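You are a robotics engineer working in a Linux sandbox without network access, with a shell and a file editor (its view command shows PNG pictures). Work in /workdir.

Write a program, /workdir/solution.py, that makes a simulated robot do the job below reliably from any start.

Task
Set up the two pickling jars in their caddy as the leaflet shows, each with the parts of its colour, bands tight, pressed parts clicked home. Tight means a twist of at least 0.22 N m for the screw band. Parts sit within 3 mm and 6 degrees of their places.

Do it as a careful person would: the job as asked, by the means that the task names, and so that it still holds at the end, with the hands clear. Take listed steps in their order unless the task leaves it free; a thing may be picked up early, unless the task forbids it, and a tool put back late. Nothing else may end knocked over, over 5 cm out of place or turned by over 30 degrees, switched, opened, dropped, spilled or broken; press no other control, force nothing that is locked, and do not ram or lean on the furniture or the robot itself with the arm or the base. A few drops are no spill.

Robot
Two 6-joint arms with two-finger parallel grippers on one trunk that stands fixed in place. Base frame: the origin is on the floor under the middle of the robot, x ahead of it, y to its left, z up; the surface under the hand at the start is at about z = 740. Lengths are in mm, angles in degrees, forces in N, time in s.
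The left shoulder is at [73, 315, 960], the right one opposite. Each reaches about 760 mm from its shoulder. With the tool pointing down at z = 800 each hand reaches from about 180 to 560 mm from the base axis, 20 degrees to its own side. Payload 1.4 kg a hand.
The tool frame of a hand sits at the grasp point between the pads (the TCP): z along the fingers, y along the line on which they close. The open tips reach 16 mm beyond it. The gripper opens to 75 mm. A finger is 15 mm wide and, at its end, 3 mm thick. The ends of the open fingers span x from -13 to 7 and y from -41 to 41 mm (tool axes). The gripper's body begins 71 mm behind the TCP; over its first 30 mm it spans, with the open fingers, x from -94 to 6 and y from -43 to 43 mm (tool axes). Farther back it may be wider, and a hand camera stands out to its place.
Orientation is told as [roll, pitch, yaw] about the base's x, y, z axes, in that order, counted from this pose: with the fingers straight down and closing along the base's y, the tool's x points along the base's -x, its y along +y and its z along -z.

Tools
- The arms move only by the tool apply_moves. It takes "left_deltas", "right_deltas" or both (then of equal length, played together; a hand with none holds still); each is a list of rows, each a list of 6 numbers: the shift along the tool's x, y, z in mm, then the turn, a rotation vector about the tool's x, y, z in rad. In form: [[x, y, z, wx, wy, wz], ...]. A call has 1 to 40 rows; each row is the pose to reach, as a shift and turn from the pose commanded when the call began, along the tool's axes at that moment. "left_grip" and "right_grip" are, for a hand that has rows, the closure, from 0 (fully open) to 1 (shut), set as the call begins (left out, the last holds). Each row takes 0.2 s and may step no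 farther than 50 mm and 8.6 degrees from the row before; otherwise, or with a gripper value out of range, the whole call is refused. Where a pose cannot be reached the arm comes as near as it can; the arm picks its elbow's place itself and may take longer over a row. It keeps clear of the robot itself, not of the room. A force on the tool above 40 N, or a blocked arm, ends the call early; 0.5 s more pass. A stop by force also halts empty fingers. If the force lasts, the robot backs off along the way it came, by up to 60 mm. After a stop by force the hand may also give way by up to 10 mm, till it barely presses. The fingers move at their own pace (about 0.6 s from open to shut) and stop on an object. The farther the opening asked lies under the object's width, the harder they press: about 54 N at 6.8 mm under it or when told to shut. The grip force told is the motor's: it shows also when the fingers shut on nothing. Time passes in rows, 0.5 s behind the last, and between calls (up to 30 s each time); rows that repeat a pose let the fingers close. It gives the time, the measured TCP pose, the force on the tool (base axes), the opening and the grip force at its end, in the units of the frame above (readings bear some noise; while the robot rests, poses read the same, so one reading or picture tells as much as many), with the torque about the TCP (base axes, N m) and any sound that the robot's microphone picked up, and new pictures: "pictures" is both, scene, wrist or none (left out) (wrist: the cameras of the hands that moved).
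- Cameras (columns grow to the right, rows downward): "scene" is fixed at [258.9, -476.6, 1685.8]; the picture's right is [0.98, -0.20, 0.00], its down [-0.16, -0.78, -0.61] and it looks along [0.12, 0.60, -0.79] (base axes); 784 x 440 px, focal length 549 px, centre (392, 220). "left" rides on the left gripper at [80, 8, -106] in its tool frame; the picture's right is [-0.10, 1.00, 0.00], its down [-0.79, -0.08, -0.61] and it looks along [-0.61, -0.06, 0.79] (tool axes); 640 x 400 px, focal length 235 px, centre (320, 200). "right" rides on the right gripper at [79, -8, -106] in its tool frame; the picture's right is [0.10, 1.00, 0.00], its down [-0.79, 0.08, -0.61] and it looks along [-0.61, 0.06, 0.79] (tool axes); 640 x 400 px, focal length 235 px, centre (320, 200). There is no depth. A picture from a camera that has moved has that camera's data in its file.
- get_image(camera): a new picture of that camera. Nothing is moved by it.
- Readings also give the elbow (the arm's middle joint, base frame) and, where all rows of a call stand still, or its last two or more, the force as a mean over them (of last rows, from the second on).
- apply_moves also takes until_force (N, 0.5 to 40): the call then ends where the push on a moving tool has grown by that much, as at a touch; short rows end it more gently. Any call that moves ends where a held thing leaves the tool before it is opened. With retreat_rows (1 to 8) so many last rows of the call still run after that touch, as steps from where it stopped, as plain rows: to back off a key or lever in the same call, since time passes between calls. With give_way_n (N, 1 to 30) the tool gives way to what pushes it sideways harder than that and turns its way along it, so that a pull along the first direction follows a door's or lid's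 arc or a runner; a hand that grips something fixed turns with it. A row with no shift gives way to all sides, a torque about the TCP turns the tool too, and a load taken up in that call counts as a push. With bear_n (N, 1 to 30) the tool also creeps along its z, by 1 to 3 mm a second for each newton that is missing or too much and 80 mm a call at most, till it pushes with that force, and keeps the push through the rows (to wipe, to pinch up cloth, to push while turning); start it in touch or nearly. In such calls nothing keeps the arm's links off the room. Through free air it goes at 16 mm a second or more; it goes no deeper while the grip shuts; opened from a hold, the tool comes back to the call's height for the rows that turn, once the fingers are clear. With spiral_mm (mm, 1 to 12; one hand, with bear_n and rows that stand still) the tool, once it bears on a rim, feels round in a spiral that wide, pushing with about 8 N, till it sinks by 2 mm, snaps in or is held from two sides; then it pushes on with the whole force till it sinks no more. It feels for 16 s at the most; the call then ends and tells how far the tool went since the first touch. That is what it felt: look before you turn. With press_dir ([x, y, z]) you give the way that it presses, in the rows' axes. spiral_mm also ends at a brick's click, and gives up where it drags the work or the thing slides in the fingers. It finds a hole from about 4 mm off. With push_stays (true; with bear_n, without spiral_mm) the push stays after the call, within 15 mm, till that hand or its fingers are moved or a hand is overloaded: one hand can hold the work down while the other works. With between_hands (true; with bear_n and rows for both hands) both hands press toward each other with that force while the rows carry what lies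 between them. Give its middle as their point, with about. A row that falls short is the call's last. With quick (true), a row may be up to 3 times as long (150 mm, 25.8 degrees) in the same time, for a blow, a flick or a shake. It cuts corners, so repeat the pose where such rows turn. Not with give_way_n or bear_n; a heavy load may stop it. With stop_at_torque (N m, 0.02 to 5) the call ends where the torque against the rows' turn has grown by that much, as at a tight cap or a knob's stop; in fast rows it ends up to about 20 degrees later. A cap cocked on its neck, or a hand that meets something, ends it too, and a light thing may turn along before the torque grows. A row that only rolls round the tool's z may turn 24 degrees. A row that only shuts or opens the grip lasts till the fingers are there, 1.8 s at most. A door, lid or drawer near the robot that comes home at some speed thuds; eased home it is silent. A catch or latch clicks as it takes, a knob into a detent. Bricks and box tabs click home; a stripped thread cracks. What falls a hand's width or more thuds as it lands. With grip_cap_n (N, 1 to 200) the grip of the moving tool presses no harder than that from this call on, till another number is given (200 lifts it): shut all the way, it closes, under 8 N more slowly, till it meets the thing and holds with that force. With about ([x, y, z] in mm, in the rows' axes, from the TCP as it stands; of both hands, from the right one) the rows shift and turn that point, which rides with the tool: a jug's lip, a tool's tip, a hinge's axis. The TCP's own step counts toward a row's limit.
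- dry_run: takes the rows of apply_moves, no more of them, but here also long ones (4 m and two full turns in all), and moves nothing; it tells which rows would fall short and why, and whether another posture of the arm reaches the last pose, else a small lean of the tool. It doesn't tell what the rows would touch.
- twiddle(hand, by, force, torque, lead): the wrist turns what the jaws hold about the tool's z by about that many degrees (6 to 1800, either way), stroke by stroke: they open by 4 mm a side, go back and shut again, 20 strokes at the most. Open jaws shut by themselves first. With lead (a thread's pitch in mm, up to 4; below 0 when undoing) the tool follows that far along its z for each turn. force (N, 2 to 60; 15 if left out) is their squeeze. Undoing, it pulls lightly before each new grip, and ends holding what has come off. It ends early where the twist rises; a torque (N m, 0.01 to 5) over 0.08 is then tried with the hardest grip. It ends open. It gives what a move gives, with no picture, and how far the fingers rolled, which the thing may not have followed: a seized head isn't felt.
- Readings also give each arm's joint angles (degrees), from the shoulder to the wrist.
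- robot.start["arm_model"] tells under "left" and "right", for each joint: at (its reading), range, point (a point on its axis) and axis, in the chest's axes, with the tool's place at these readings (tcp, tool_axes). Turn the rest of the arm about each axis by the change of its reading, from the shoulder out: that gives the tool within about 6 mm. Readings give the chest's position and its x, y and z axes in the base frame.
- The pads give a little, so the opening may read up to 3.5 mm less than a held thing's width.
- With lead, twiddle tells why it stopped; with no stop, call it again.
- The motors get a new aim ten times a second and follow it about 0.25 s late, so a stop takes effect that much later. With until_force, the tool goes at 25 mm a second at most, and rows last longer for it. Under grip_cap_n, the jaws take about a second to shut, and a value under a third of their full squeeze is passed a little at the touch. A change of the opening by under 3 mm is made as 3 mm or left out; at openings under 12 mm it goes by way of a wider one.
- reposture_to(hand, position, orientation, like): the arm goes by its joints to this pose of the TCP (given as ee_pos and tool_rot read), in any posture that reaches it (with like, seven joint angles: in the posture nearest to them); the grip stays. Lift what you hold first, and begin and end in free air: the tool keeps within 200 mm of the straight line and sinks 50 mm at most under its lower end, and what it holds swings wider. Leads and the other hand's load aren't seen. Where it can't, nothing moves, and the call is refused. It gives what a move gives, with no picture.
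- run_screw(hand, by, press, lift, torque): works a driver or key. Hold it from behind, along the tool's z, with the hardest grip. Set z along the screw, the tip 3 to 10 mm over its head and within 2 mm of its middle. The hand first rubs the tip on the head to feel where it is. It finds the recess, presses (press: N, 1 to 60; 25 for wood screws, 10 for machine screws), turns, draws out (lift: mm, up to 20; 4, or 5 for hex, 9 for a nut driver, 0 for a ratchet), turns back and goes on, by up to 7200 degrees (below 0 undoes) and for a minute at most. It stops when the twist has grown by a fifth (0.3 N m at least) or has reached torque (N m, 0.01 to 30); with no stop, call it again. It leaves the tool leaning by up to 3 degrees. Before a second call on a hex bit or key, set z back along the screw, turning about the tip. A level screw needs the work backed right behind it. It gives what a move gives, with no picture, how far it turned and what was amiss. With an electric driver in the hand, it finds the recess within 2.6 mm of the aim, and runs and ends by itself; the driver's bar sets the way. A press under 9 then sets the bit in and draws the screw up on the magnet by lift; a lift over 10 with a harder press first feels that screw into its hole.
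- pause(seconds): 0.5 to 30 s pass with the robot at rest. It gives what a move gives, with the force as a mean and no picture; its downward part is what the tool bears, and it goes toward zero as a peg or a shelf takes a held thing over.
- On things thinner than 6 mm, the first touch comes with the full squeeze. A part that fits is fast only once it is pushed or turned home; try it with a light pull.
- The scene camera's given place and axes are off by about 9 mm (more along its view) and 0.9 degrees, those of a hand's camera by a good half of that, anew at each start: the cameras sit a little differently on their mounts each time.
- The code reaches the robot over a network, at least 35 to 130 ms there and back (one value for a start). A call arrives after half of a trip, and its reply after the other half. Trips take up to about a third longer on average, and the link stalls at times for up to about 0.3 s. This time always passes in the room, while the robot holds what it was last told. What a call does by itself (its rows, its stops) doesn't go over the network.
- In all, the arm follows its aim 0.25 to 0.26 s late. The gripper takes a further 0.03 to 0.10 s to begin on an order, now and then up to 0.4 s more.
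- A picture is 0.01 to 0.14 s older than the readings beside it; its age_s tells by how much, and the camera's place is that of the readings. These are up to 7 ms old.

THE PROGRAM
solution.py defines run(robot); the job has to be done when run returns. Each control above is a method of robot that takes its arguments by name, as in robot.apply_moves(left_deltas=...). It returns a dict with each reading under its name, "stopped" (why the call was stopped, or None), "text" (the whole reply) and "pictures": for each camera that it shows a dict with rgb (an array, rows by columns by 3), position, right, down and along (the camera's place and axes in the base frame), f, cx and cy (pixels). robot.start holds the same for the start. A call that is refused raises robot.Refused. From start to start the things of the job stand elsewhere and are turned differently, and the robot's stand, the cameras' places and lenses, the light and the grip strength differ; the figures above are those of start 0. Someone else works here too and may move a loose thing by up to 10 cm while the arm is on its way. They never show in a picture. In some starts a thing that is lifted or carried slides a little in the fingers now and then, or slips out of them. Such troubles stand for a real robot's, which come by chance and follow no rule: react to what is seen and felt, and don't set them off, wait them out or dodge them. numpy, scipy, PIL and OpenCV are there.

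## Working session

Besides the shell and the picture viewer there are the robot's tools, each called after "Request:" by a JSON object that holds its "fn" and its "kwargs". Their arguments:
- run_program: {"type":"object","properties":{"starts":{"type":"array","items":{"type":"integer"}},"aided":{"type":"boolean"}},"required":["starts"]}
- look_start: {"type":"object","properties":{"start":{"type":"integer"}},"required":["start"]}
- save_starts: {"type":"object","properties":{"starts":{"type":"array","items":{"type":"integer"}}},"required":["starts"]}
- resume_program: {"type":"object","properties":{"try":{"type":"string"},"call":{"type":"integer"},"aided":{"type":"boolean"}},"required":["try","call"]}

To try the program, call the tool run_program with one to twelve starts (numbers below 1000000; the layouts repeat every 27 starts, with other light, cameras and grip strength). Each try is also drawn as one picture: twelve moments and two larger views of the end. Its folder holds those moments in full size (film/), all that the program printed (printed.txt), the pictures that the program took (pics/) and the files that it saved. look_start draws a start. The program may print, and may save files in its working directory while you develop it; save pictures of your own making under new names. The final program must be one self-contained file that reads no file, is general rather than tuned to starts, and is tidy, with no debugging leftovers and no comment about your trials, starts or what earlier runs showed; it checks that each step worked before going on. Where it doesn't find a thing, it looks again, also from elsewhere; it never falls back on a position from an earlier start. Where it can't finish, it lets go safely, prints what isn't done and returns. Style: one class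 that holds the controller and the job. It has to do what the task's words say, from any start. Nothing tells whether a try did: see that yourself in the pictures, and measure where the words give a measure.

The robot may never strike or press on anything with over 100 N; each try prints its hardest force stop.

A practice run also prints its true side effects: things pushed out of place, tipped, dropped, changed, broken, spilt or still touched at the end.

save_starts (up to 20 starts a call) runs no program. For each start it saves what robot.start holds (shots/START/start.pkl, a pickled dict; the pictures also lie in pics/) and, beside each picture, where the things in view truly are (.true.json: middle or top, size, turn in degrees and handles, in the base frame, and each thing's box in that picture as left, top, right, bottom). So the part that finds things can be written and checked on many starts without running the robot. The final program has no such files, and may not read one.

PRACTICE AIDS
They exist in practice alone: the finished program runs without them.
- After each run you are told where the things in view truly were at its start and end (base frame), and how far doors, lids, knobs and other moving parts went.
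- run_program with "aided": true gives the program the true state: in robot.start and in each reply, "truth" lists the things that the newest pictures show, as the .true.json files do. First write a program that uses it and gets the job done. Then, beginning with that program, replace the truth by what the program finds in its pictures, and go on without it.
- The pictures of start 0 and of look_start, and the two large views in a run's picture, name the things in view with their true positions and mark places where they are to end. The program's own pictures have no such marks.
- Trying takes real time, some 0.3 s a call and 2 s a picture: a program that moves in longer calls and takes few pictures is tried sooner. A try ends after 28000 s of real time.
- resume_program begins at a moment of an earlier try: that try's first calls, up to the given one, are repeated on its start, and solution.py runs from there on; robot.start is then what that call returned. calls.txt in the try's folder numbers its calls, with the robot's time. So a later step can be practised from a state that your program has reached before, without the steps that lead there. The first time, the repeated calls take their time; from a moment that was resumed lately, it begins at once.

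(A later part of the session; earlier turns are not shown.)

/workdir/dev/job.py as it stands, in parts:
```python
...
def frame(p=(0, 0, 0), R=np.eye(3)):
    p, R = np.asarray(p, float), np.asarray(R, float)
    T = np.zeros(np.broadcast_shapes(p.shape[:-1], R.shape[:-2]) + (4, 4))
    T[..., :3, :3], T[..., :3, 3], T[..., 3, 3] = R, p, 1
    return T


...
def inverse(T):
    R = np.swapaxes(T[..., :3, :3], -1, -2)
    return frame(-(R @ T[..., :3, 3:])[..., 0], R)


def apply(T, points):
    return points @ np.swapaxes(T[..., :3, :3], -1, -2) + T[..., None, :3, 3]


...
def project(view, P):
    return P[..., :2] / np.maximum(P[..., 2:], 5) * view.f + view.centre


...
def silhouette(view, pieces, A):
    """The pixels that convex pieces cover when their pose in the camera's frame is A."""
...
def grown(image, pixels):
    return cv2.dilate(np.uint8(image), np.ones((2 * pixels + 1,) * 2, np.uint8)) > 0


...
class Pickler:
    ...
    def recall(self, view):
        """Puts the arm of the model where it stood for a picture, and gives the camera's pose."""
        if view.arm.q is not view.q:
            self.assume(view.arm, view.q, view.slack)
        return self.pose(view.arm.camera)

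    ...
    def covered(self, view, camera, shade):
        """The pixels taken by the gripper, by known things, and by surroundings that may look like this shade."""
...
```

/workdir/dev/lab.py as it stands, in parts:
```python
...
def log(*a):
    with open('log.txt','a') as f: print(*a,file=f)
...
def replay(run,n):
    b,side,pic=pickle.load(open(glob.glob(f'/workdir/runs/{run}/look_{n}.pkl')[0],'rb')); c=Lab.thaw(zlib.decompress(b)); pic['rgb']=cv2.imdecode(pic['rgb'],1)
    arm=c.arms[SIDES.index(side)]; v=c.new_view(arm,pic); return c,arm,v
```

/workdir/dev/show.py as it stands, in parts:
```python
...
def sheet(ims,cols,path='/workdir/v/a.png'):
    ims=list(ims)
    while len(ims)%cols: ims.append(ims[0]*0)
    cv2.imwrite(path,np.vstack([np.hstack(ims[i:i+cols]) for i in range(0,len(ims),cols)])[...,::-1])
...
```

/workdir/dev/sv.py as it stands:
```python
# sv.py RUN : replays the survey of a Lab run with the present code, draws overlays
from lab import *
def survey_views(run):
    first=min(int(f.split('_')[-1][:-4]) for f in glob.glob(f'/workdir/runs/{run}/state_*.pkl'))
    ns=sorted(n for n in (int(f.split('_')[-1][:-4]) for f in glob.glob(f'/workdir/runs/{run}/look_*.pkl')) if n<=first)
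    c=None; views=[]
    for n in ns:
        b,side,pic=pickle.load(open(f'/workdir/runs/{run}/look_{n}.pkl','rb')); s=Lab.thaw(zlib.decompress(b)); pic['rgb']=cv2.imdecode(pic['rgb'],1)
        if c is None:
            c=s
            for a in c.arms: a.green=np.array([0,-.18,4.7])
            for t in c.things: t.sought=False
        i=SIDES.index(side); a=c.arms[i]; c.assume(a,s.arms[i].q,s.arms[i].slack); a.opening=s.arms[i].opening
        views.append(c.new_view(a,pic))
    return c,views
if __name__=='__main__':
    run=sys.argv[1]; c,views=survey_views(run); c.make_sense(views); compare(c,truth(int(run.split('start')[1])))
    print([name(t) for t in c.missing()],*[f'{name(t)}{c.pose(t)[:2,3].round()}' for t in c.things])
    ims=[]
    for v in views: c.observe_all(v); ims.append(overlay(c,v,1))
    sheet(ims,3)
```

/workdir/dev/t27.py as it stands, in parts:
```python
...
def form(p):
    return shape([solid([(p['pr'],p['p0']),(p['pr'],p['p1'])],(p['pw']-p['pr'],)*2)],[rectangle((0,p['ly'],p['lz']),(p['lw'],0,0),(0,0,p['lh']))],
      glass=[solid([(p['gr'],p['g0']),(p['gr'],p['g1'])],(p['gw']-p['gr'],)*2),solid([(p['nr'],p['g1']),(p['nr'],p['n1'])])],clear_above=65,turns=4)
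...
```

View /workdir/v/a.png

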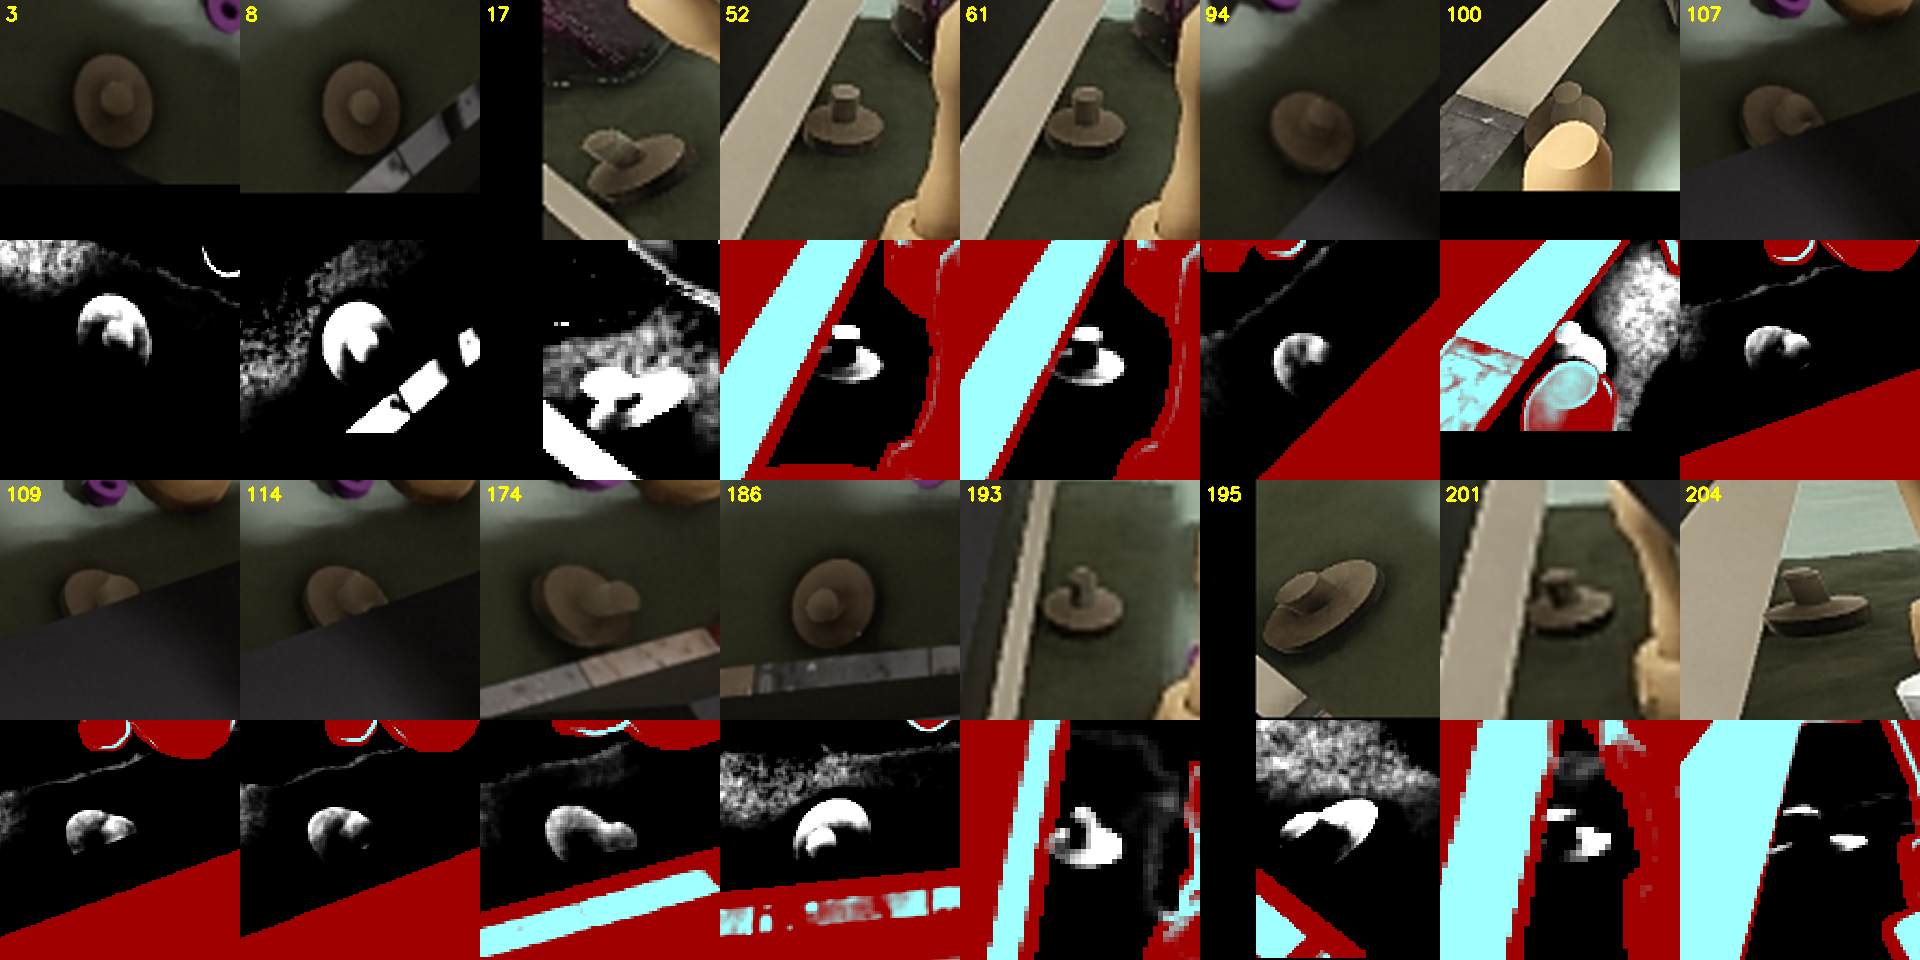

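```bash
cd /workdir; ls runs/048_start145 | grep -v "^look_\|^state_" ; head -c 2500 runs/048_start145/log.txt; echo; echo ....; tail -60 runs/048_start145/log.txt | cut -c1-220
```

```text
calls.txt
film
film.png
log.txt
pics
printed.txt
solution.py
  inspect [784. -76. 740.]
   look 34:
  inspect [784. -76. 740.]
   look 38:
  inspect [784. -76. 740.]
   look 40:
survey missing ['o.weight'] table [ 830. -170.  520.  890.] p.jar[230. 447.] o.jar[ 337. -317.] p.weight[324. -95.] o.weight[784. -76.] p.lid[353. 403.] o.lid[ 255. -223.] p.band[524.  53.] o.band[565. 483.] p.grommet[255. 264.] o.grommet[ 229. -123.] p.airlock[396. 569.] o.airlock[ 574. -134.] p.bell[508. 364.] o.bell[234. 117.] p.cap[355. 514.] o.cap[224. -47.] .caddy[368. 168.] .tamper[252. 207.] .holder[251. 207.] .block[ 457. -148.] .block[458. 455.] [array([0., 0., 0., 0.]), array([ 0., -4.,  4., -4.])]
== o.jar at call 40 t 108.8 real 69585
 plan o.jar right cost 5.5 [ 335. -315.  848.] yaw -39 lean -10 -> RELAY [240.  37. 848.] yaw -261 lean -10 (28.0s)
   look 43:
  settle [43-43] 3 10  F [ 1.4 -0.3  0.5] Mz 0.02 w 66.0
    glide 44 miss [ 0.39 -0.21 -0.43] 0.4 F [-0.4  0.4  0.3]
   look 45: o.jar(384,0.91,0.85)
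    glide 46 miss [ 0.81  0.04 -0.1 ] 0.2 F [0.3 0.  0.5]
  settle [45-46] 1.0 0.9 6  F [0.3 0.  0.5] Mz 0.02 w 66.0
  close_on [45-48]  F [ 0.6 -0.2  2. ] Mz -0.01 w 48.1
    glide 49 miss [-0.35 -0.   -1.53] 0.5 F [-1.4  0.3 -4.4]
   look 50: o.jar(380,0.95,0.84)
 plan o.jar right cost 5.3 held -> RELAY [240.  39. 846.] yaw -261 lean -10 (14.1s)
   look 52: o.jar(381,0.86,0.68)
    glide 53 miss [-0.96  0.25  0.26] 0.3 F [ 0.5  0.4 -2.8]
  settle [52-53] 3 3  F [ 0.5  0.4 -2.8] Mz 0.01 w 48.1
    glide 54 miss [-0.13  1.32  2.99] 0.4 F [-0.8 -1.1  0.3]
    glide 55 miss [-0.15  1.28  2.83] 0.4 F [-0.5 -1.   0.3]
  settle [53-55] 3 1.5 2  F [-0.5 -1.   0.3] Mz -0.04 w 48.1
  bear [55-57] 1  F [-0.3  0.5 -0.8] Mz 0.05 w 48.1
    glide 60 miss [-0.78 -0.91 -3.15] 0.4 F [-1.3 -0.7 -0.9]
   look 61: o.jar(350,0.97,0.84)
  set_down [50-61]  F [-1.3 -0.7 -0.9] Mz 0.01 w 66.1
== o.jar at call 61 t 183.0 real 69719
 plan o.jar left cost 0.2 [240.  45. 848.] yaw -81 lean -10 -> seat [373. 235. 858.] yaw 9 lean -10 (0.1s)
   look 65:
    glide 66 miss [-0.89 -0.65  0.53] 0.5 F [1.6 0.2 0.6]
  settle [65-66] 3 10  F [1.6 0.2 0.6] Mz 0.01 w 66.0
    glide 67 miss [-0.47 -0.94  0.97] 0.3 F [-0.3 -0.4  0.4]
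   look 68: o.jar(280,0.94,0.65)
    glide 69 miss [-0.51 -0.74  0.07] 0.2 F [-0.6 -0.5  0.7]
  settle [68-69] 1.0 0.9 6  F [-0.6 -0.5  0.7] Mz 0.01 w 66.0
  close_on [68-71]  F [-0.1 -0.5  2.2] Mz -0.01 w 48.1
    glide 72 miss [-1.38  1.75 -3.04] 0.6 F [ 0.  -0.3 -3.8]
   look 73: o.jar(274,0.95,0.69)
 plan o.jar left cost 0.1 held 
....
   look 186:
  inspect [417. 227. 740.]
   look 188:
  inspect [617. 227. 740.]
   look 190:
  inspect [217.   7. 740.]
   look 193:
  inspect [417.   7. 740.]
   look 195:
  inspect [617.   7. 740.]
   look 197:
  inspect [ 217. -213.  740.]
   look 199: o.lid(153,0.99,0.89)
  inspect [ 417. -213.  740.]
   look 201: FOUND o.weight [772. -74. 740.]
 plan o.weight left cost inf [764. -73. 768.] yaw 0 lean -60 -> seat [371. 241. 852.] yaw -51 lean -60 (0.1s)
MISHAP [201] o.weight: it is out of reach ['g', 'drag']
== p.weight at call 201 t 514.1 real 69953
 plan p.weight right cost 0.0 [321. -98. 772.] yaw 45 lean -20 -> seat [359.  97. 856.] yaw 53 lean -20 (0.1s)
   look 204: p.weight(135,0.96,0.74)
  settle [204-204] 3 10  F [ 1.  -0.2  0.1] Mz -0.03 w 30.1
    glide 205 miss [-0.51  0.1   0.35] 0.3 F [-0.2 -0.4  0.5]
   look 206: p.weight(148,0.96,0.76) o.weight!(56,0.48,0.30)
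    glide 207 miss [-1.08 -0.47 -0.9 ] 0.3 F [-0.1  0.2  0.7]
    glide 208 miss [-0.81 -0.46 -0.86] 0.2 F [ 1.  -0.9 -0.4]
  settle [206-208] 1.0 0.9 6  F [ 1.  -0.9 -0.4] Mz -0.01 w 30.1
  close_on [206-210]  F [-0.1 -0.1  1.9] Mz 0.0 w 12.8
    glide 211 miss [-0.46 -0.16 -1.52] 0.1 F [-1.   0.  -0.7]
   look 212: p.weight(148,0.81,0.76)
 plan p.weight right cost 0.0 held -> seat [359.  97. 854.] yaw 53 lean -20 (0.0s)
   look 214: p.weight(148,0.81,0.78) off [-1.2 -2.2 48.6] tilt 0.8
    glide 215 miss [0.7  1.42 2.85] 0.4 F [-1.6 -0.7 -0.5]
  settle [214-215] 2 4 off [ 1.7 -0.7 40.9] tilt 0.4 F [-1.6 -0.7 -0.5] Mz 0.01 w 12.8
    glide 216 miss [-1.1  -1.19 -4.45] 0.6 F [-1.  -1.4 -0.9]
    glide 217 miss [-0.08 -0.3  -3.77] 0.2 F [ 1.2  0.7 -0.5]
    glide 218 miss [-0.69 -1.23 -2.48] 0.5 F [-0.2 -0.2 -2.5]
    glide 219 miss [-0.15 -0.07 -1.93] 0.3 F [-1.4  0.  -0.8]
  settle [215-219] 0.7 1.5 off [-0.2  0.2 30.6] tilt 0.2 F [-1.4  0.  -0.8] Mz 0.03 w 12.8
   look 220: p.jar(206,0.84,0.71) p.weight(148,0.81,0.77) off [-0.4  0.1 30.4] tilt 0.1
    glide 221 miss [-0.8  -1.46 -1.57] 0.0 F [-0.7 -1.5 -0.8]
    glide 222 miss [-0.13 -0.09  6.62] 0.4 F [-0.2  0.6  0.4]
  bear [222-224] 3 off [-2.2  1.2 11. ] tilt 0.3 F [-0.2  0.2  0.2] Mz 0.03 w 12.8
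    glide 225 miss [-0.01 -0.14  2.4 ] 0.2 F [ 0.1  1.  -0.5]
    glide 226 miss [-0.12 -0.34  1.02] 0.2 F [-0.2  0.4  0.3]
  settle [225-226] 0.7 1.5 off [-0.3  0.1  2.5] tilt 0.2 F [-0.2  0.4  0.3] Mz 0.01 w 12.8
   look 227: p.jar(236,0.71,0.69) p.weight(148,0.81,0.82) off [ 1.  -0.5  2.7] tilt 0.7
    glide 228 miss [-0.22 -0.31  0.66] 0.3 F [-0.7  0.1  0.6]
  settle [227-228] 0.7 1.5 off [-0.2  0.1  2.2] tilt 0.2 F [-0.7  0.1  0.6] Mz 0.0 w 12.8
   look 229: p.jar(237,0.69,0.70) p.weight(148,0.80,0.80) off [-0.2  0.3  2.1] tilt 0.4
  insert [212-229] off [-0.2  0.3  2.1] tilt 0.4 F [-0.7  0.1  0.6] Mz 0.0 w 12.8
    glide 232 miss [-0.96 -1.27 -6.61] 1.0 F [-1.6 -1.1 -0.2]
   look 233: p.jar(228,0.72,0.69) p.weight(136,1.00,0.78)
  leave [229-233]  F [-1.6 -1.1 -0.2] Mz -0.01 w 23.8
== p.weight at call 233 t 556.4 real 69989
 DONE p.weight [-0.5  0.3  0.7] tilt 0.5 
== o.weight at call 233 t 556.4 real 69989
 plan o.weight left cost inf [764. -71. 768.] yaw 0 lean -60 -> seat [371. 241. 852.] yaw -52 lean -60 (0.1s)
MISHAP [233] o.weight: it is out of reach ['g', 'drag']
== end at call 234 t 564.4 real 69993
cpu 117.661039311
```

```bash
cd /workdir/dev; cat > t145b.py <<'E'
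from lab import *
run='048_start145'
for n in (3,8,17,52,94,174,186,195):
    c,arm,v=replay(run,n); cam=c.recall(v)
    logs=np.log(cv2.GaussianBlur(v.rgb.astype(np.float32),(0,0),.7)+4); raw=np.dstack([logs[...,0]-logs[...,1],logs[...,2]-logs[...,1],logs.mean(2)])
    w=c.things[3]; 
    A=inverse(cam)@frame((191,309,740))
    m=silhouette(v,w.form.tinted,A)>0
    ring_=grown(m,12)&~grown(m,6)
    R=v.ratios.astype(float)
    pr=lambda X:np.percentile(X,[15,50,85],axis=0).T.round(2).tolist()
    print(n,'green',arm.green.round(2),'\n  weight',pr(R[m]),'\n  ring',pr(R[ring_]),'\n  raw w',np.median(raw[m],0).round(2),'raw ring',np.median(raw[ring_],0).round(2))
E
python3 t145b.py; cat reg.py
```

```text
3 green [-0.06 -0.12  4.72] 
  weight [[0.11, 0.24, 0.29], [-0.25, -0.19, -0.12], [-1.83, -1.07, -0.49]] 
  ring [[0.06, 0.08, 0.16], [-0.24, -0.19, -0.03], [-2.02, -1.06, -0.75]] 
  raw w [ 0.18 -0.33  3.5 ] raw ring [ 0.03 -0.36  3.37]
8 green [-0.06 -0.12  4.7 ] 
  weight [[0.14, 0.23, 0.28], [-0.22, -0.16, -0.06], [-1.56, -0.8, -0.21]] 
  ring [[0.04, 0.07, 0.1], [-0.22, -0.12, 0.1], [-1.12, -0.74, -0.25]] 
  raw w [ 0.19 -0.33  3.68] raw ring [ 0.02 -0.35  3.55]
17 green [-0.09 -0.11  5.04] 
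  weight [[0.05, 0.07, 0.17], [-0.14, -0.11, -0.05], [-0.54, -0.33, -0.01]] 
  ring [[0.02, 0.09, 0.2], [-0.13, -0.05, 0.04], [-1.36, -0.67, -0.12]] 
  raw w [ 0.   -0.31  3.96] raw ring [ 0.03 -0.24  3.78]
52 green [-0.09 -0.14  4.83] 
  weight [[0.15, 0.22, 0.25], [-0.2, -0.15, -0.11], [-1.4, -0.84, -0.46]] 
  ring [[0.06, 0.1, 0.16], [-0.22, -0.18, -0.01], [-0.96, -0.81, 0.23]] 
  raw w [ 0.13 -0.29  4.  ] raw ring [ 0.   -0.31  4.04]
94 green [-0.06 -0.12  4.73] 
  weight [[0.22, 0.25, 0.28], [-0.23, -0.19, -0.14], [-1.09, -0.76, -0.41]] 
  ring [[0.07, 0.09, 0.14], [-0.23, -0.2, 0.06], [-1.51, -0.99, -0.77]] 
  raw w [ 0.2  -0.33  3.75] raw ring [ 0.04 -0.35  3.52]
174 green [-0.06 -0.11  4.87] 
  weight [[0.2, 0.23, 0.26], [-0.23, -0.18, -0.14], [-1.17, -0.66, -0.38]] 
  ring [[0.06, 0.08, 0.18], [-0.24, -0.18, -0.0], [-1.21, -0.77, -0.19]] 
  raw w [ 0.18 -0.31  3.95] raw ring [ 0.03 -0.33  3.69]
186 green [-0.06 -0.11  4.75] 
  weight [[0.2, 0.24, 0.31], [-0.25, -0.17, -0.08], [-1.44, -0.86, -0.3]] 
  ring [[0.05, 0.08, 0.1], [-0.27, -0.16, 0.06], [-1.39, -0.7, -0.49]] 
  raw w [ 0.2  -0.33  3.69] raw ring [ 0.03 -0.36  3.56]
195 green [-0.1  -0.12  4.99] 
  weight [[0.14, 0.24, 0.28], [-0.21, -0.15, -0.09], [-1.69, -0.99, -0.32]] 
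  ring [[0.05, 0.08, 0.1], [-0.24, -0.18, -0.1], [-1.07, -0.7, -0.36]] 
  raw w [ 0.15 -0.29  3.96] raw ring [-0.01 -0.34  4.03]
# reg.py RUN.. : surveys replayed with the present code, against the logged survey
from sv import *
import re
for run in sys.argv[1:]:
    t0=time.time(); c,views=survey_views(run); c.make_sense(views[:14])
    line=next((l for l in open(f'/workdir/runs/{run}/log.txt') if l.startswith('survey missing')),'')
    old=[(n.split('.')[1],np.array([float(x),float(y)])) for n,x,y in re.findall(r'(\w?\.\w+)\[ *(-?[\d.]+) +(-?[\d.]+)\]',line)]
    new=[f'{name(t)}{c.pose(t)[:2,3].round()}' for t in c.things if t.known and min([length(c.pose(t)[:2,3]-p) for k,p in old if k==t.kind] or [99])>8]
    print(run,'was',line[15:line.find(' table')],'now missing',[name(t) for t in c.missing()],'differs',new,c.leaflet[:2,3].round() if c.leaflet is not None else None,f'{time.time()-t0:.0f}s',flush=True)
```

```bash
cd /workdir/dev; cat > t145c.py <<'E'
from lab import *
run='048_start145'; ims=[]
for n in (201,199,174,8):
    c,arm,v=replay(run,n); cam=c.recall(v); im=v.rgb.copy()
    if c.leaflet is not None:
        m=c.covered(v,cam,'white'); cs,_=cv2.findContours(np.uint8(m),cv2.RETR_LIST,cv2.CHAIN_APPROX_NONE); cv2.drawContours(im,cs,-1,(255,0,0),1)
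    P=apply(inverse(cam),np.array([[772,-74,750.]])); cv2.circle(im,tuple(np.int32(project(v,P)[0]).tolist()),12,(255,255,0),1)
    ims.append(cv2.resize(im,None,fx=1.4,fy=1.4))
sheet(ims,2)
E
python3 t145c.py; cat sv.py; grep -c FOUND ../runs/04[38]*/log.txt; grep -h "survey missing" ../runs/0[34]*/log.txt | cut -c1-60 | sed 's/ table.*//' | sort | uniq -c
```

```text
# sv.py RUN : replays the survey of a Lab run with the present code, draws overlays
from lab import *
def survey_views(run):
    first=min(int(f.split('_')[-1][:-4]) for f in glob.glob(f'/workdir/runs/{run}/state_*.pkl'))
    ns=sorted(n for n in (int(f.split('_')[-1][:-4]) for f in glob.glob(f'/workdir/runs/{run}/look_*.pkl')) if n<=first)
    c=None; views=[]
    for n in ns:
        b,side,pic=pickle.load(open(f'/workdir/runs/{run}/look_{n}.pkl','rb')); s=Lab.thaw(zlib.decompress(b)); pic['rgb']=cv2.imdecode(pic['rgb'],1)
        if c is None:
            c=s
            for a in c.arms: a.green=np.array([0,-.18,4.7])
            for t in c.things: t.sought=False
        i=SIDES.index(side); a=c.arms[i]; c.assume(a,s.arms[i].q,s.arms[i].slack); a.opening=s.arms[i].opening
        views.append(c.new_view(a,pic))
    return c,views
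if __name__=='__main__':
    run=sys.argv[1]; c,views=survey_views(run); c.make_sense(views); compare(c,truth(int(run.split('start')[1])))
    print([name(t) for t in c.missing()],*[f'{name(t)}{c.pose(t)[:2,3].round()}' for t in c.things])
    ims=[]
    for v in views: c.observe_all(v); ims.append(overlay(c,v,1))
    sheet(ims,3)
../runs/043_start103/log.txt:0
../runs/043_start104/log.txt:0
../runs/043_start105/log.txt:0
../runs/043_start106/log.txt:1
../runs/043_start107/log.txt:3
../runs/043_start108/log.txt:0
../runs/043_start109/log.txt:13
../runs/043_start110/log.txt:0
../runs/043_start111/log.txt:0
../runs/043_start112/log.txt:0
../runs/043_start118/log.txt:0
../runs/043_start126/log.txt:2
../runs/048_start113/log.txt:0
../runs/048_start114/log.txt:0
../runs/048_start115/log.txt:0
../runs/048_start116/log.txt:1
../runs/048_start117/log.txt:0
../runs/048_start119/log.txt:0
../runs/048_start120/log.txt:3
../runs/048_start121/log.txt:1
../runs/048_start122/log.txt:0
../runs/048_start123/log.txt:0
../runs/048_start124/log.txt:2
../runs/048_start145/log.txt:1
      1 survey missing ['o.airlock']
      1 survey missing ['o.band']
      1 survey missing ['o.bell']
      2 survey missing ['o.weight']
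      1 survey missing ['p.jar']
     66 survey missing []
```

View /workdir/v/a.png

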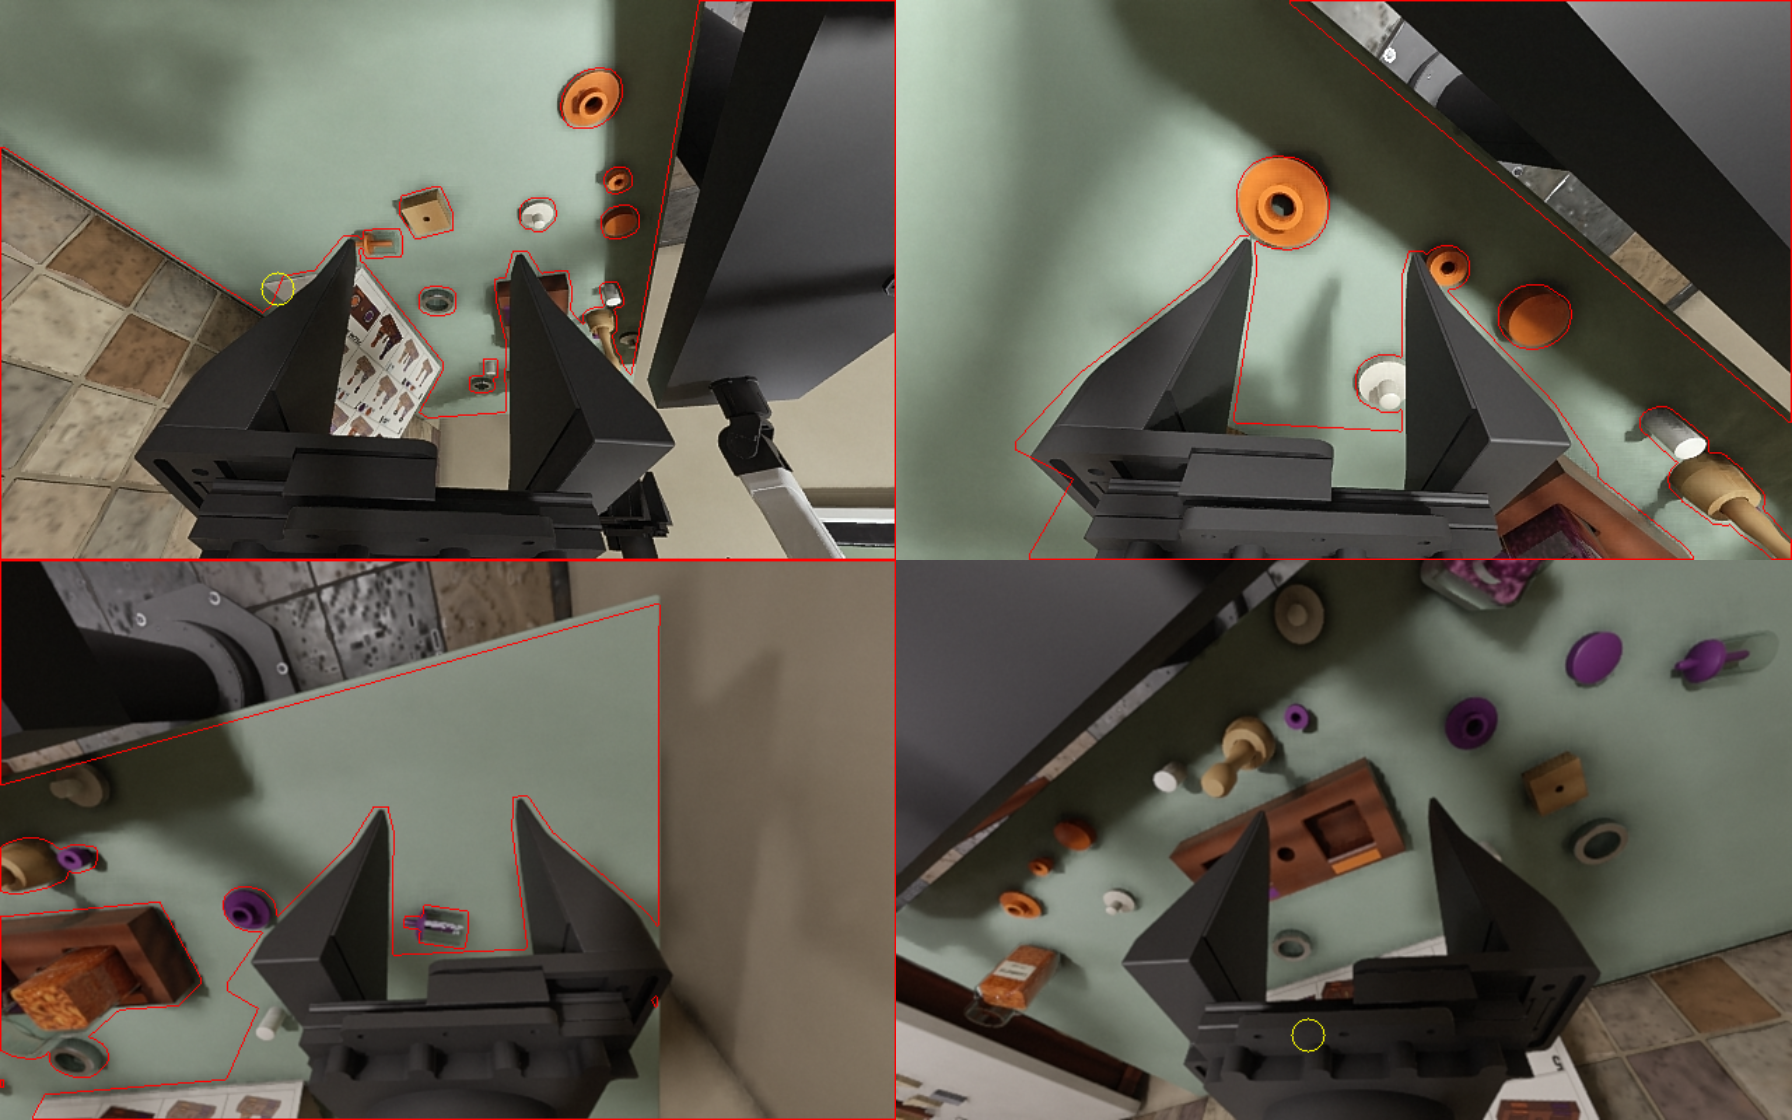

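```bash
cd /workdir; grep "survey missing \['" runs/0[34]*/log.txt | cut -c1-70; cat src/f_move.py
```

```text
runs/031_start37/log.txt:survey missing ['o.weight'] table [ 827.84 -1
runs/035_start66/log.txt:survey missing ['o.airlock'] table [ 523.13 -
runs/036_start75/log.txt:survey missing ['o.band'] table [-200.  780. 
runs/041_start91/log.txt:survey missing ['p.jar'] table [-170.  520.  
runs/043_start126/log.txt:survey missing ['o.bell'] table [ 521.74 -25
runs/048_start145/log.txt:survey missing ['o.weight'] table [ 830. -17

    # ------------------------------------------------------------ moving

    def take(self, reply):
        """Takes in the readings of a reply."""
        for arm in self.arms:
            q = self.joints_read(arm, reply)
            if abs(q - arm.q).max() > 0.002 or arm is self.active:
                self.assume(arm, q, np.clip(arm.slack + (q - arm.q) / np.radians(0.2), -1, 1))
            arm.present, arm.opening = (arm.q, arm.slack), reply[arm.side + "_gripper_width"]
            arm.force = np.array(reply.get(arm.side + "_mean force", reply[arm.side + "_ft_force"]))
            arm.moment = np.array(reply[arm.side + "_moment"])
        self.listen(reply.get("heard", ""))

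    def listen(self, heard):
        """Counts the push fits that hold on the jar next to the hand; one that pops open is taken for the uppermost."""
        tool = self.pose(self.active)[:3, 3]
        jar = min(self.things[:2], key=lambda jar: length(self.middle(jar) - tool))
        fits = [thing for thing in self.things if thing.kind in CLICKING and thing.jar == jar.jar and thing.parent]
        count = sum(thing.fast for thing in fits) + heard.count("snap") - heard.count("pop")
        for index, thing in enumerate(fits):
            thing.fast, thing.done = index < count, thing.done and index < count

    def return_to_present(self):
        """Puts the arms of the model back, after earlier pictures were recalled."""
        for arm in self.arms:
            self.assume(arm, *arm.present)

    def rejoin(self, arm):
        """Sets the command to the present posture, since a call that ends early leaves it unknown."""
        q, tool = arm.q, tool_at(arm.geometry, arm.q)
        with suppress(self.robot.Refused):
            self.take(self.robot.reposture_to(
                hand=arm.side, position=tool[:3, 3].tolist(),
                orientation=Rotation.from_matrix(tool[:3, :3] @ DOWN).as_euler("xyz", degrees=True).tolist(),
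                like=np.insert(np.degrees(REST + arm.geometry.sign * q), 2, 0).tolist()))
            arm.command, arm.astray = q, False

    def send(self, arm, commands, opening=None, **options):
        """Plays rows of joint commands, in as many calls as they need; gives the last reply."""
        if arm.astray:
            self.rejoin(arm)
        self.active, commands = arm, subdivided(arm.geometry, arm.command, commands)
        if opening is not None:
            options[arm.side + "_grip"], arm.shut = 1 - opening / OPEN, opening == 0
        for first in range(0, len(commands), 40):
            part = commands[first:first + 40]
            rows = pose_to_step(inverse(tool_at(arm.geometry, arm.command)) @ tool_at(arm.geometry, part))
            reply = self.robot.apply_moves(**{arm.side + "_deltas": rows.tolist()}, **options)
            self.take(reply)
            arm.command = part[-1]
            if reply["stopped"] or "out of reach" in reply["text"]:
                arm.command, arm.astray = arm.q, True
                if reply["stopped"] and "stop_at_torque" in options:
                    break
                raise Mishap(reply["stopped"] or "the arm can't get there")
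        return reply

    def true_links(self, arm, q):
        errors = (error_terms(arm.geometry, q, arm.load, arm.slack) * arm.errors).sum(-2)
        return self.pose(arm.base) @ frame(-arm.geometry.points[0]) @ links(arm.geometry, q + errors)

    def joints_to(self, arm, T):
        """The joint readings at which the tool truly stands at T."""
        q = true = joints_for(arm.geometry, frame(arm.geometry.points[0]) @ inverse(self.pose(arm.base)) @ T)
        for _ in range(2):
            q = true - (error_terms(arm.geometry, q, arm.load, arm.slack) * arm.errors).sum(-2)
        return q

    def yielding(self, arm, force, point=None, twist=0.0):
        """How far the command has to lead the joints for the tool to exert a force and a twist about the vertical."""
        poses = self.true_links(arm, arm.q)
        point = poses[6, :3, 3] if point is None else point
        return (torques(poses, point, force) + np.multiply.outer(twist, joint_axes(poses)[:, 2])) / STIFFNESS

    def follow(self, arm, postures, speed):
        """Moves through free air along postures, with the command ahead by what friction and load hold back."""
        path = np.vstack([arm.q, paced(arm.geometry, [arm.q, *postures], speed)])
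        lead, commands = arm.command - arm.q, []
        for step, q in zip(np.diff(path, axis=0), path[1:]):
            steady = FRICTION * np.sign(step) - self.yielding(arm, arm.load)
            lead = lead + (steady - lead) * np.minimum(abs(step) / (2 * FRICTION), 1)
            commands.append(q + lead)
        return self.send(arm, commands)

    def shortfall(self, arm, q, T):
        """By how many mm a posture, kept within the joints' limits, misses a pose."""
        tool = self.true_links(arm, np.clip(q, *arm.geometry.limits.T))[..., 6, :, :]
        return length(apply(tool, FINGER) - apply(T, FINGER)).max(-1)

    def glide(self, arm, goal, speed=12, beyond=0.0):
        """Moves the tool along a straight line, and the joints by so much beyond its end."""
        start = self.pose(arm)
        step, shares = pose_to_step(inverse(start) @ goal), np.linspace(0, 1, 7)[1:, None]
        tools = start @ step_to_pose(shares * step)
        postures = self.joints_to(arm, tools)
        if self.shortfall(arm, postures, tools).max() > 6:
            raise Mishap("a pose is out of reach")
        return self.follow(arm, postures + shares * beyond, speed)

    def settle(self, arm, goal, sideways, upward, tries=4):
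        """Repeats a short move until the held thing's foot, or else the pads, are within these tolerances.

        A joint that sticks is aimed farther each time.
        """
        point, error, beyond = np.r_[arm.held.local[:3, 3] if arm.held else PAD, 1], np.zeros(6), np.zeros(6)
        for _ in range(tries):
            tool = self.pose(arm)
            miss, turn = (tool - goal) @ point, pose_to_step(inverse(tool) @ goal)[3:]
            if length(miss[:2]) < sideways and abs(miss[2]) < upward and length(turn) < 0.025:
                return
            last, error = error, self.joints_to(arm, goal) - arm.q
            beyond = (beyond + 0.6 * error * ramp(abs(error), 0, 2 * FRICTION)) * (error * last > 0.6 * last ** 2)
            self.glide(arm, goal, beyond=np.clip(beyond, -3 * FRICTION, 3 * FRICTION))
        arm.astray = abs(arm.command - arm.q).max() > 0.1

    def grip(self, arm, opening, force=200):
        """Sets the fingers and waits for them."""
        self.send(arm, [arm.command], opening, grip_cap_n=force)
        for _ in range(4):
            before = arm.opening
            self.send(arm, [arm.command] * 2)
            if abs(arm.opening - before) < 0.5:
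                break

    def snap(self, arm):
        return self.new_view(arm, self.robot.get_image(camera=arm.side)["pictures"][arm.side])

    def look(self, arm):
        """Takes a picture with a hand's camera and brings the model up to date."""
        view = self.snap(arm)
        if arm.opening > OPEN - 1:
            self.observe(view, arm.fingers, least=0.48)
        self.observe_all(view)
        if sum(thing.size * (1 if thing.seen else -1) for thing in self.things if thing.seen is not None) < 0:
            self.distrust(arm, 8)
            self.observe_all(view)
        for thing in self.things:
            if thing.kind == "jar" and thing.done and thing.known and thing.size > 42:
                self.refit_stack(view, thing)
        self.follow_changes(view)
        return view

    def clearance(self, arm, q, balls, ignored=(), touched=(), alone=False, credit=0):
        """The least gap between the arm and its surroundings, for each posture.

        The fingers alone may come near the things in touched, where None stands for the table.
        The credit is added to the gap at the trunk, which the robot keeps by itself.
        """
        poses = self.true_links(arm, q)
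        P = np.concatenate([apply(poses[..., 6, :, :], balls[:, :3]), arm_balls(poses)], axis=-2)
        radii = np.r_[balls[:, 3], ARM_RADII]
        fingers = 100 * (np.arange(len(radii)) < 2 * len(FINGER_BALLS))
        things = [thing for thing in self.things if thing not in ignored and thing is not arm.held]
        gaps = [P[..., 2] - TABLE + fingers * (None in touched),
                self.room(P, [thing for thing in things if thing not in touched]),
                self.room(P, [thing for thing in things if thing in touched]) + fingers]
        gaps += [edge[2] + (100 if abs(edge[1]) > 0.7 else 0) - P[..., :2] @ edge[:2]
                 for edge in self.table_edges if edge[0] > -0.7]
        if self.leaflet is not None:
            x, y, z = np.moveaxis(apply(inverse(self.leaflet), P), -1, 0)
            gaps.append(np.max([0.48 * z - 0.88 * x, abs(y) - LEAFLET[0, 1], z - LEAFLET[2, 2], -x], axis=0) - 8)
        other = self.true_links(self.other(arm), self.other(arm).q)
        centres = np.vstack([apply(other[6], np.array([[-15, 0, -30], [-44, 0, -100], [60, 0, -115]])), arm_balls(other)])
        gaps += [length(P - centre) - radius for centre, radius in zip(centres, (70, 75, 60, 60, 50, 50)) if not alone]
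        return np.minimum((np.min(gaps, axis=0) - radii).min(-1), trunk_gap(arm.geometry, q, balls) + credit)

    def other(self, arm):
        return self.arms[arm is self.arms[0]]

    def balls(self, arm):
        """Balls that fill the hand and mark the corners of what it holds."""
        load = apply(arm.held.local, corners(arm.held.form)) if arm.held else np.zeros((0, 3))
        return np.vstack([hand_balls(arm.opening), np.pad(load, ((0, 0), (0, 1)))])

    def withdraw(self, arm):
        """Takes the hand straight up, or back where it can't rise, until it is clear of everything."""
        for _ in range(4):
            tool, balls = self.pose(arm), self.balls(arm)
            now, steps = self.clearance(arm, arm.q, balls), np.arange(6, 127, 6.0)
            ways = UP - np.multiply.outer([0, 0.5, 1.5, 9], tool[:3, 2])
            goals = frame((ways / length(ways)[:, None])[:, None] * steps[:, None]) @ tool
            q = self.joints_to(arm, goals)
            gaps = self.clearance(arm, q, balls)
            rank = np.arange(len(ways))[:, None]
            fine = ((gaps > now - 1.5) | (rank == 0)) & (self.shortfall(arm, q, goals) < 3)
            worth = np.minimum(gaps, 15) - steps / 30 - rank - 25 * np.maximum(min(arm.q[2], STRETCHED) - q[..., 2], 0)
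            worth = np.where(np.logical_and.accumulate(fine, axis=1), worth, -np.inf)
            if now > 10 or worth.max() < now + 1:
                break
            self.glide(arm, goals.reshape(-1, 4, 4)[worth.argmax()])

    def detours(self, arm, q):
        """Raised, drawn back and tipped postures near one end of a path, and what each costs."""
        tool = self.true_links(arm, q)[6]
        inward = (arm.geometry.points[0] - tool[:3, 3]) * [1, 1, 0]
        inward /= length(inward)
        swings = (0,) if arm.held and arm.held.kind == "jar" else (0, -0.25, 0.25)
        up, back, swing = np.array(list(product(range(0, 241, 30), (*range(0, 241, 40), -40, -80), swings))).T[..., None]
        turns = Rotation.from_rotvec(swing * np.cross(inward, UP)).as_matrix()
        postures = self.joints_to(arm, frame(tool[:3, 3] + up * UP + back * inward, turns @ tool[:3, :3]))
        fits = (joint_margin(arm.geometry, postures) > 0.05) & (postures[:, 2] > min(q[2], STRETCHED) - 0.02)
        postures[0], fits[0] = q, True
        return postures[fits], (up + 0.8 * abs(back) + 300 * abs(swing))[fits, 0]

    def route(self, arm, goal):
        """The shortest clear path to a posture, by way of one detour at each end."""
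        balls, ends = self.balls(arm), np.array([arm.q, goal])
        tips, gaps = self.true_links(arm, ends)[:, 6, :3, 3], self.clearance(arm, ends, balls, credit=14)
        (firsts, first_costs), (lasts, last_costs) = (self.detours(arm, q) for q in ends)
        costs = first_costs[:, None] + last_costs + 60 * length(firsts[:, None] - lasts)

        def clear(start, end, margin):
            q = np.linspace(start, end, int(abs(end - start).sum() / 0.04) + 3)
            away = length(self.true_links(arm, q)[:, None, 6, :3, 3] - tips)
            return (self.clearance(arm, q, balls, credit=14) > np.minimum((gaps - 2 + 0.2 * away).min(1), margin)).all()

        for margin in (22, 10):
            leaves = cache(lambda i: clear(ends[0], firsts[i], margin))
            arrives = cache(lambda j: clear(lasts[j], goal, margin))
            pairs = zip(*np.unravel_index(costs.argsort(axis=None), costs.shape))
            for i, j in islice(((i, j) for i, j in pairs if leaves(i) and arrives(j)), 1500):
                if clear(firsts[i], lasts[j], margin):
                    return [firsts[i], lasts[j], goal]
        raise Mishap("no clear path")

    def travel(self, arm, goal):
        """Takes the tool to a pose along a clear path, once the other arm is out of the way."""
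        if self.other(arm).out:
            self.park(self.other(arm))
        arm.out, arm.goal, self.active = True, self.joints_to(arm, goal), arm
        self.withdraw(arm)
        self.follow(arm, self.route(arm, arm.goal), 25 if arm.held else 40)

    def park(self, arm):
        pitch = np.radians(lean(self.pose(arm))) if arm.held and arm.held.kind == "jar" else 0.0
        goal = hand_pose((235, 400 * arm.outward, 985), 0.5 * arm.outward, pitch)
        self.withdraw(arm)
        self.follow(arm, self.route(arm, self.joints_to(arm, goal)), 40)
        arm.out = False
```

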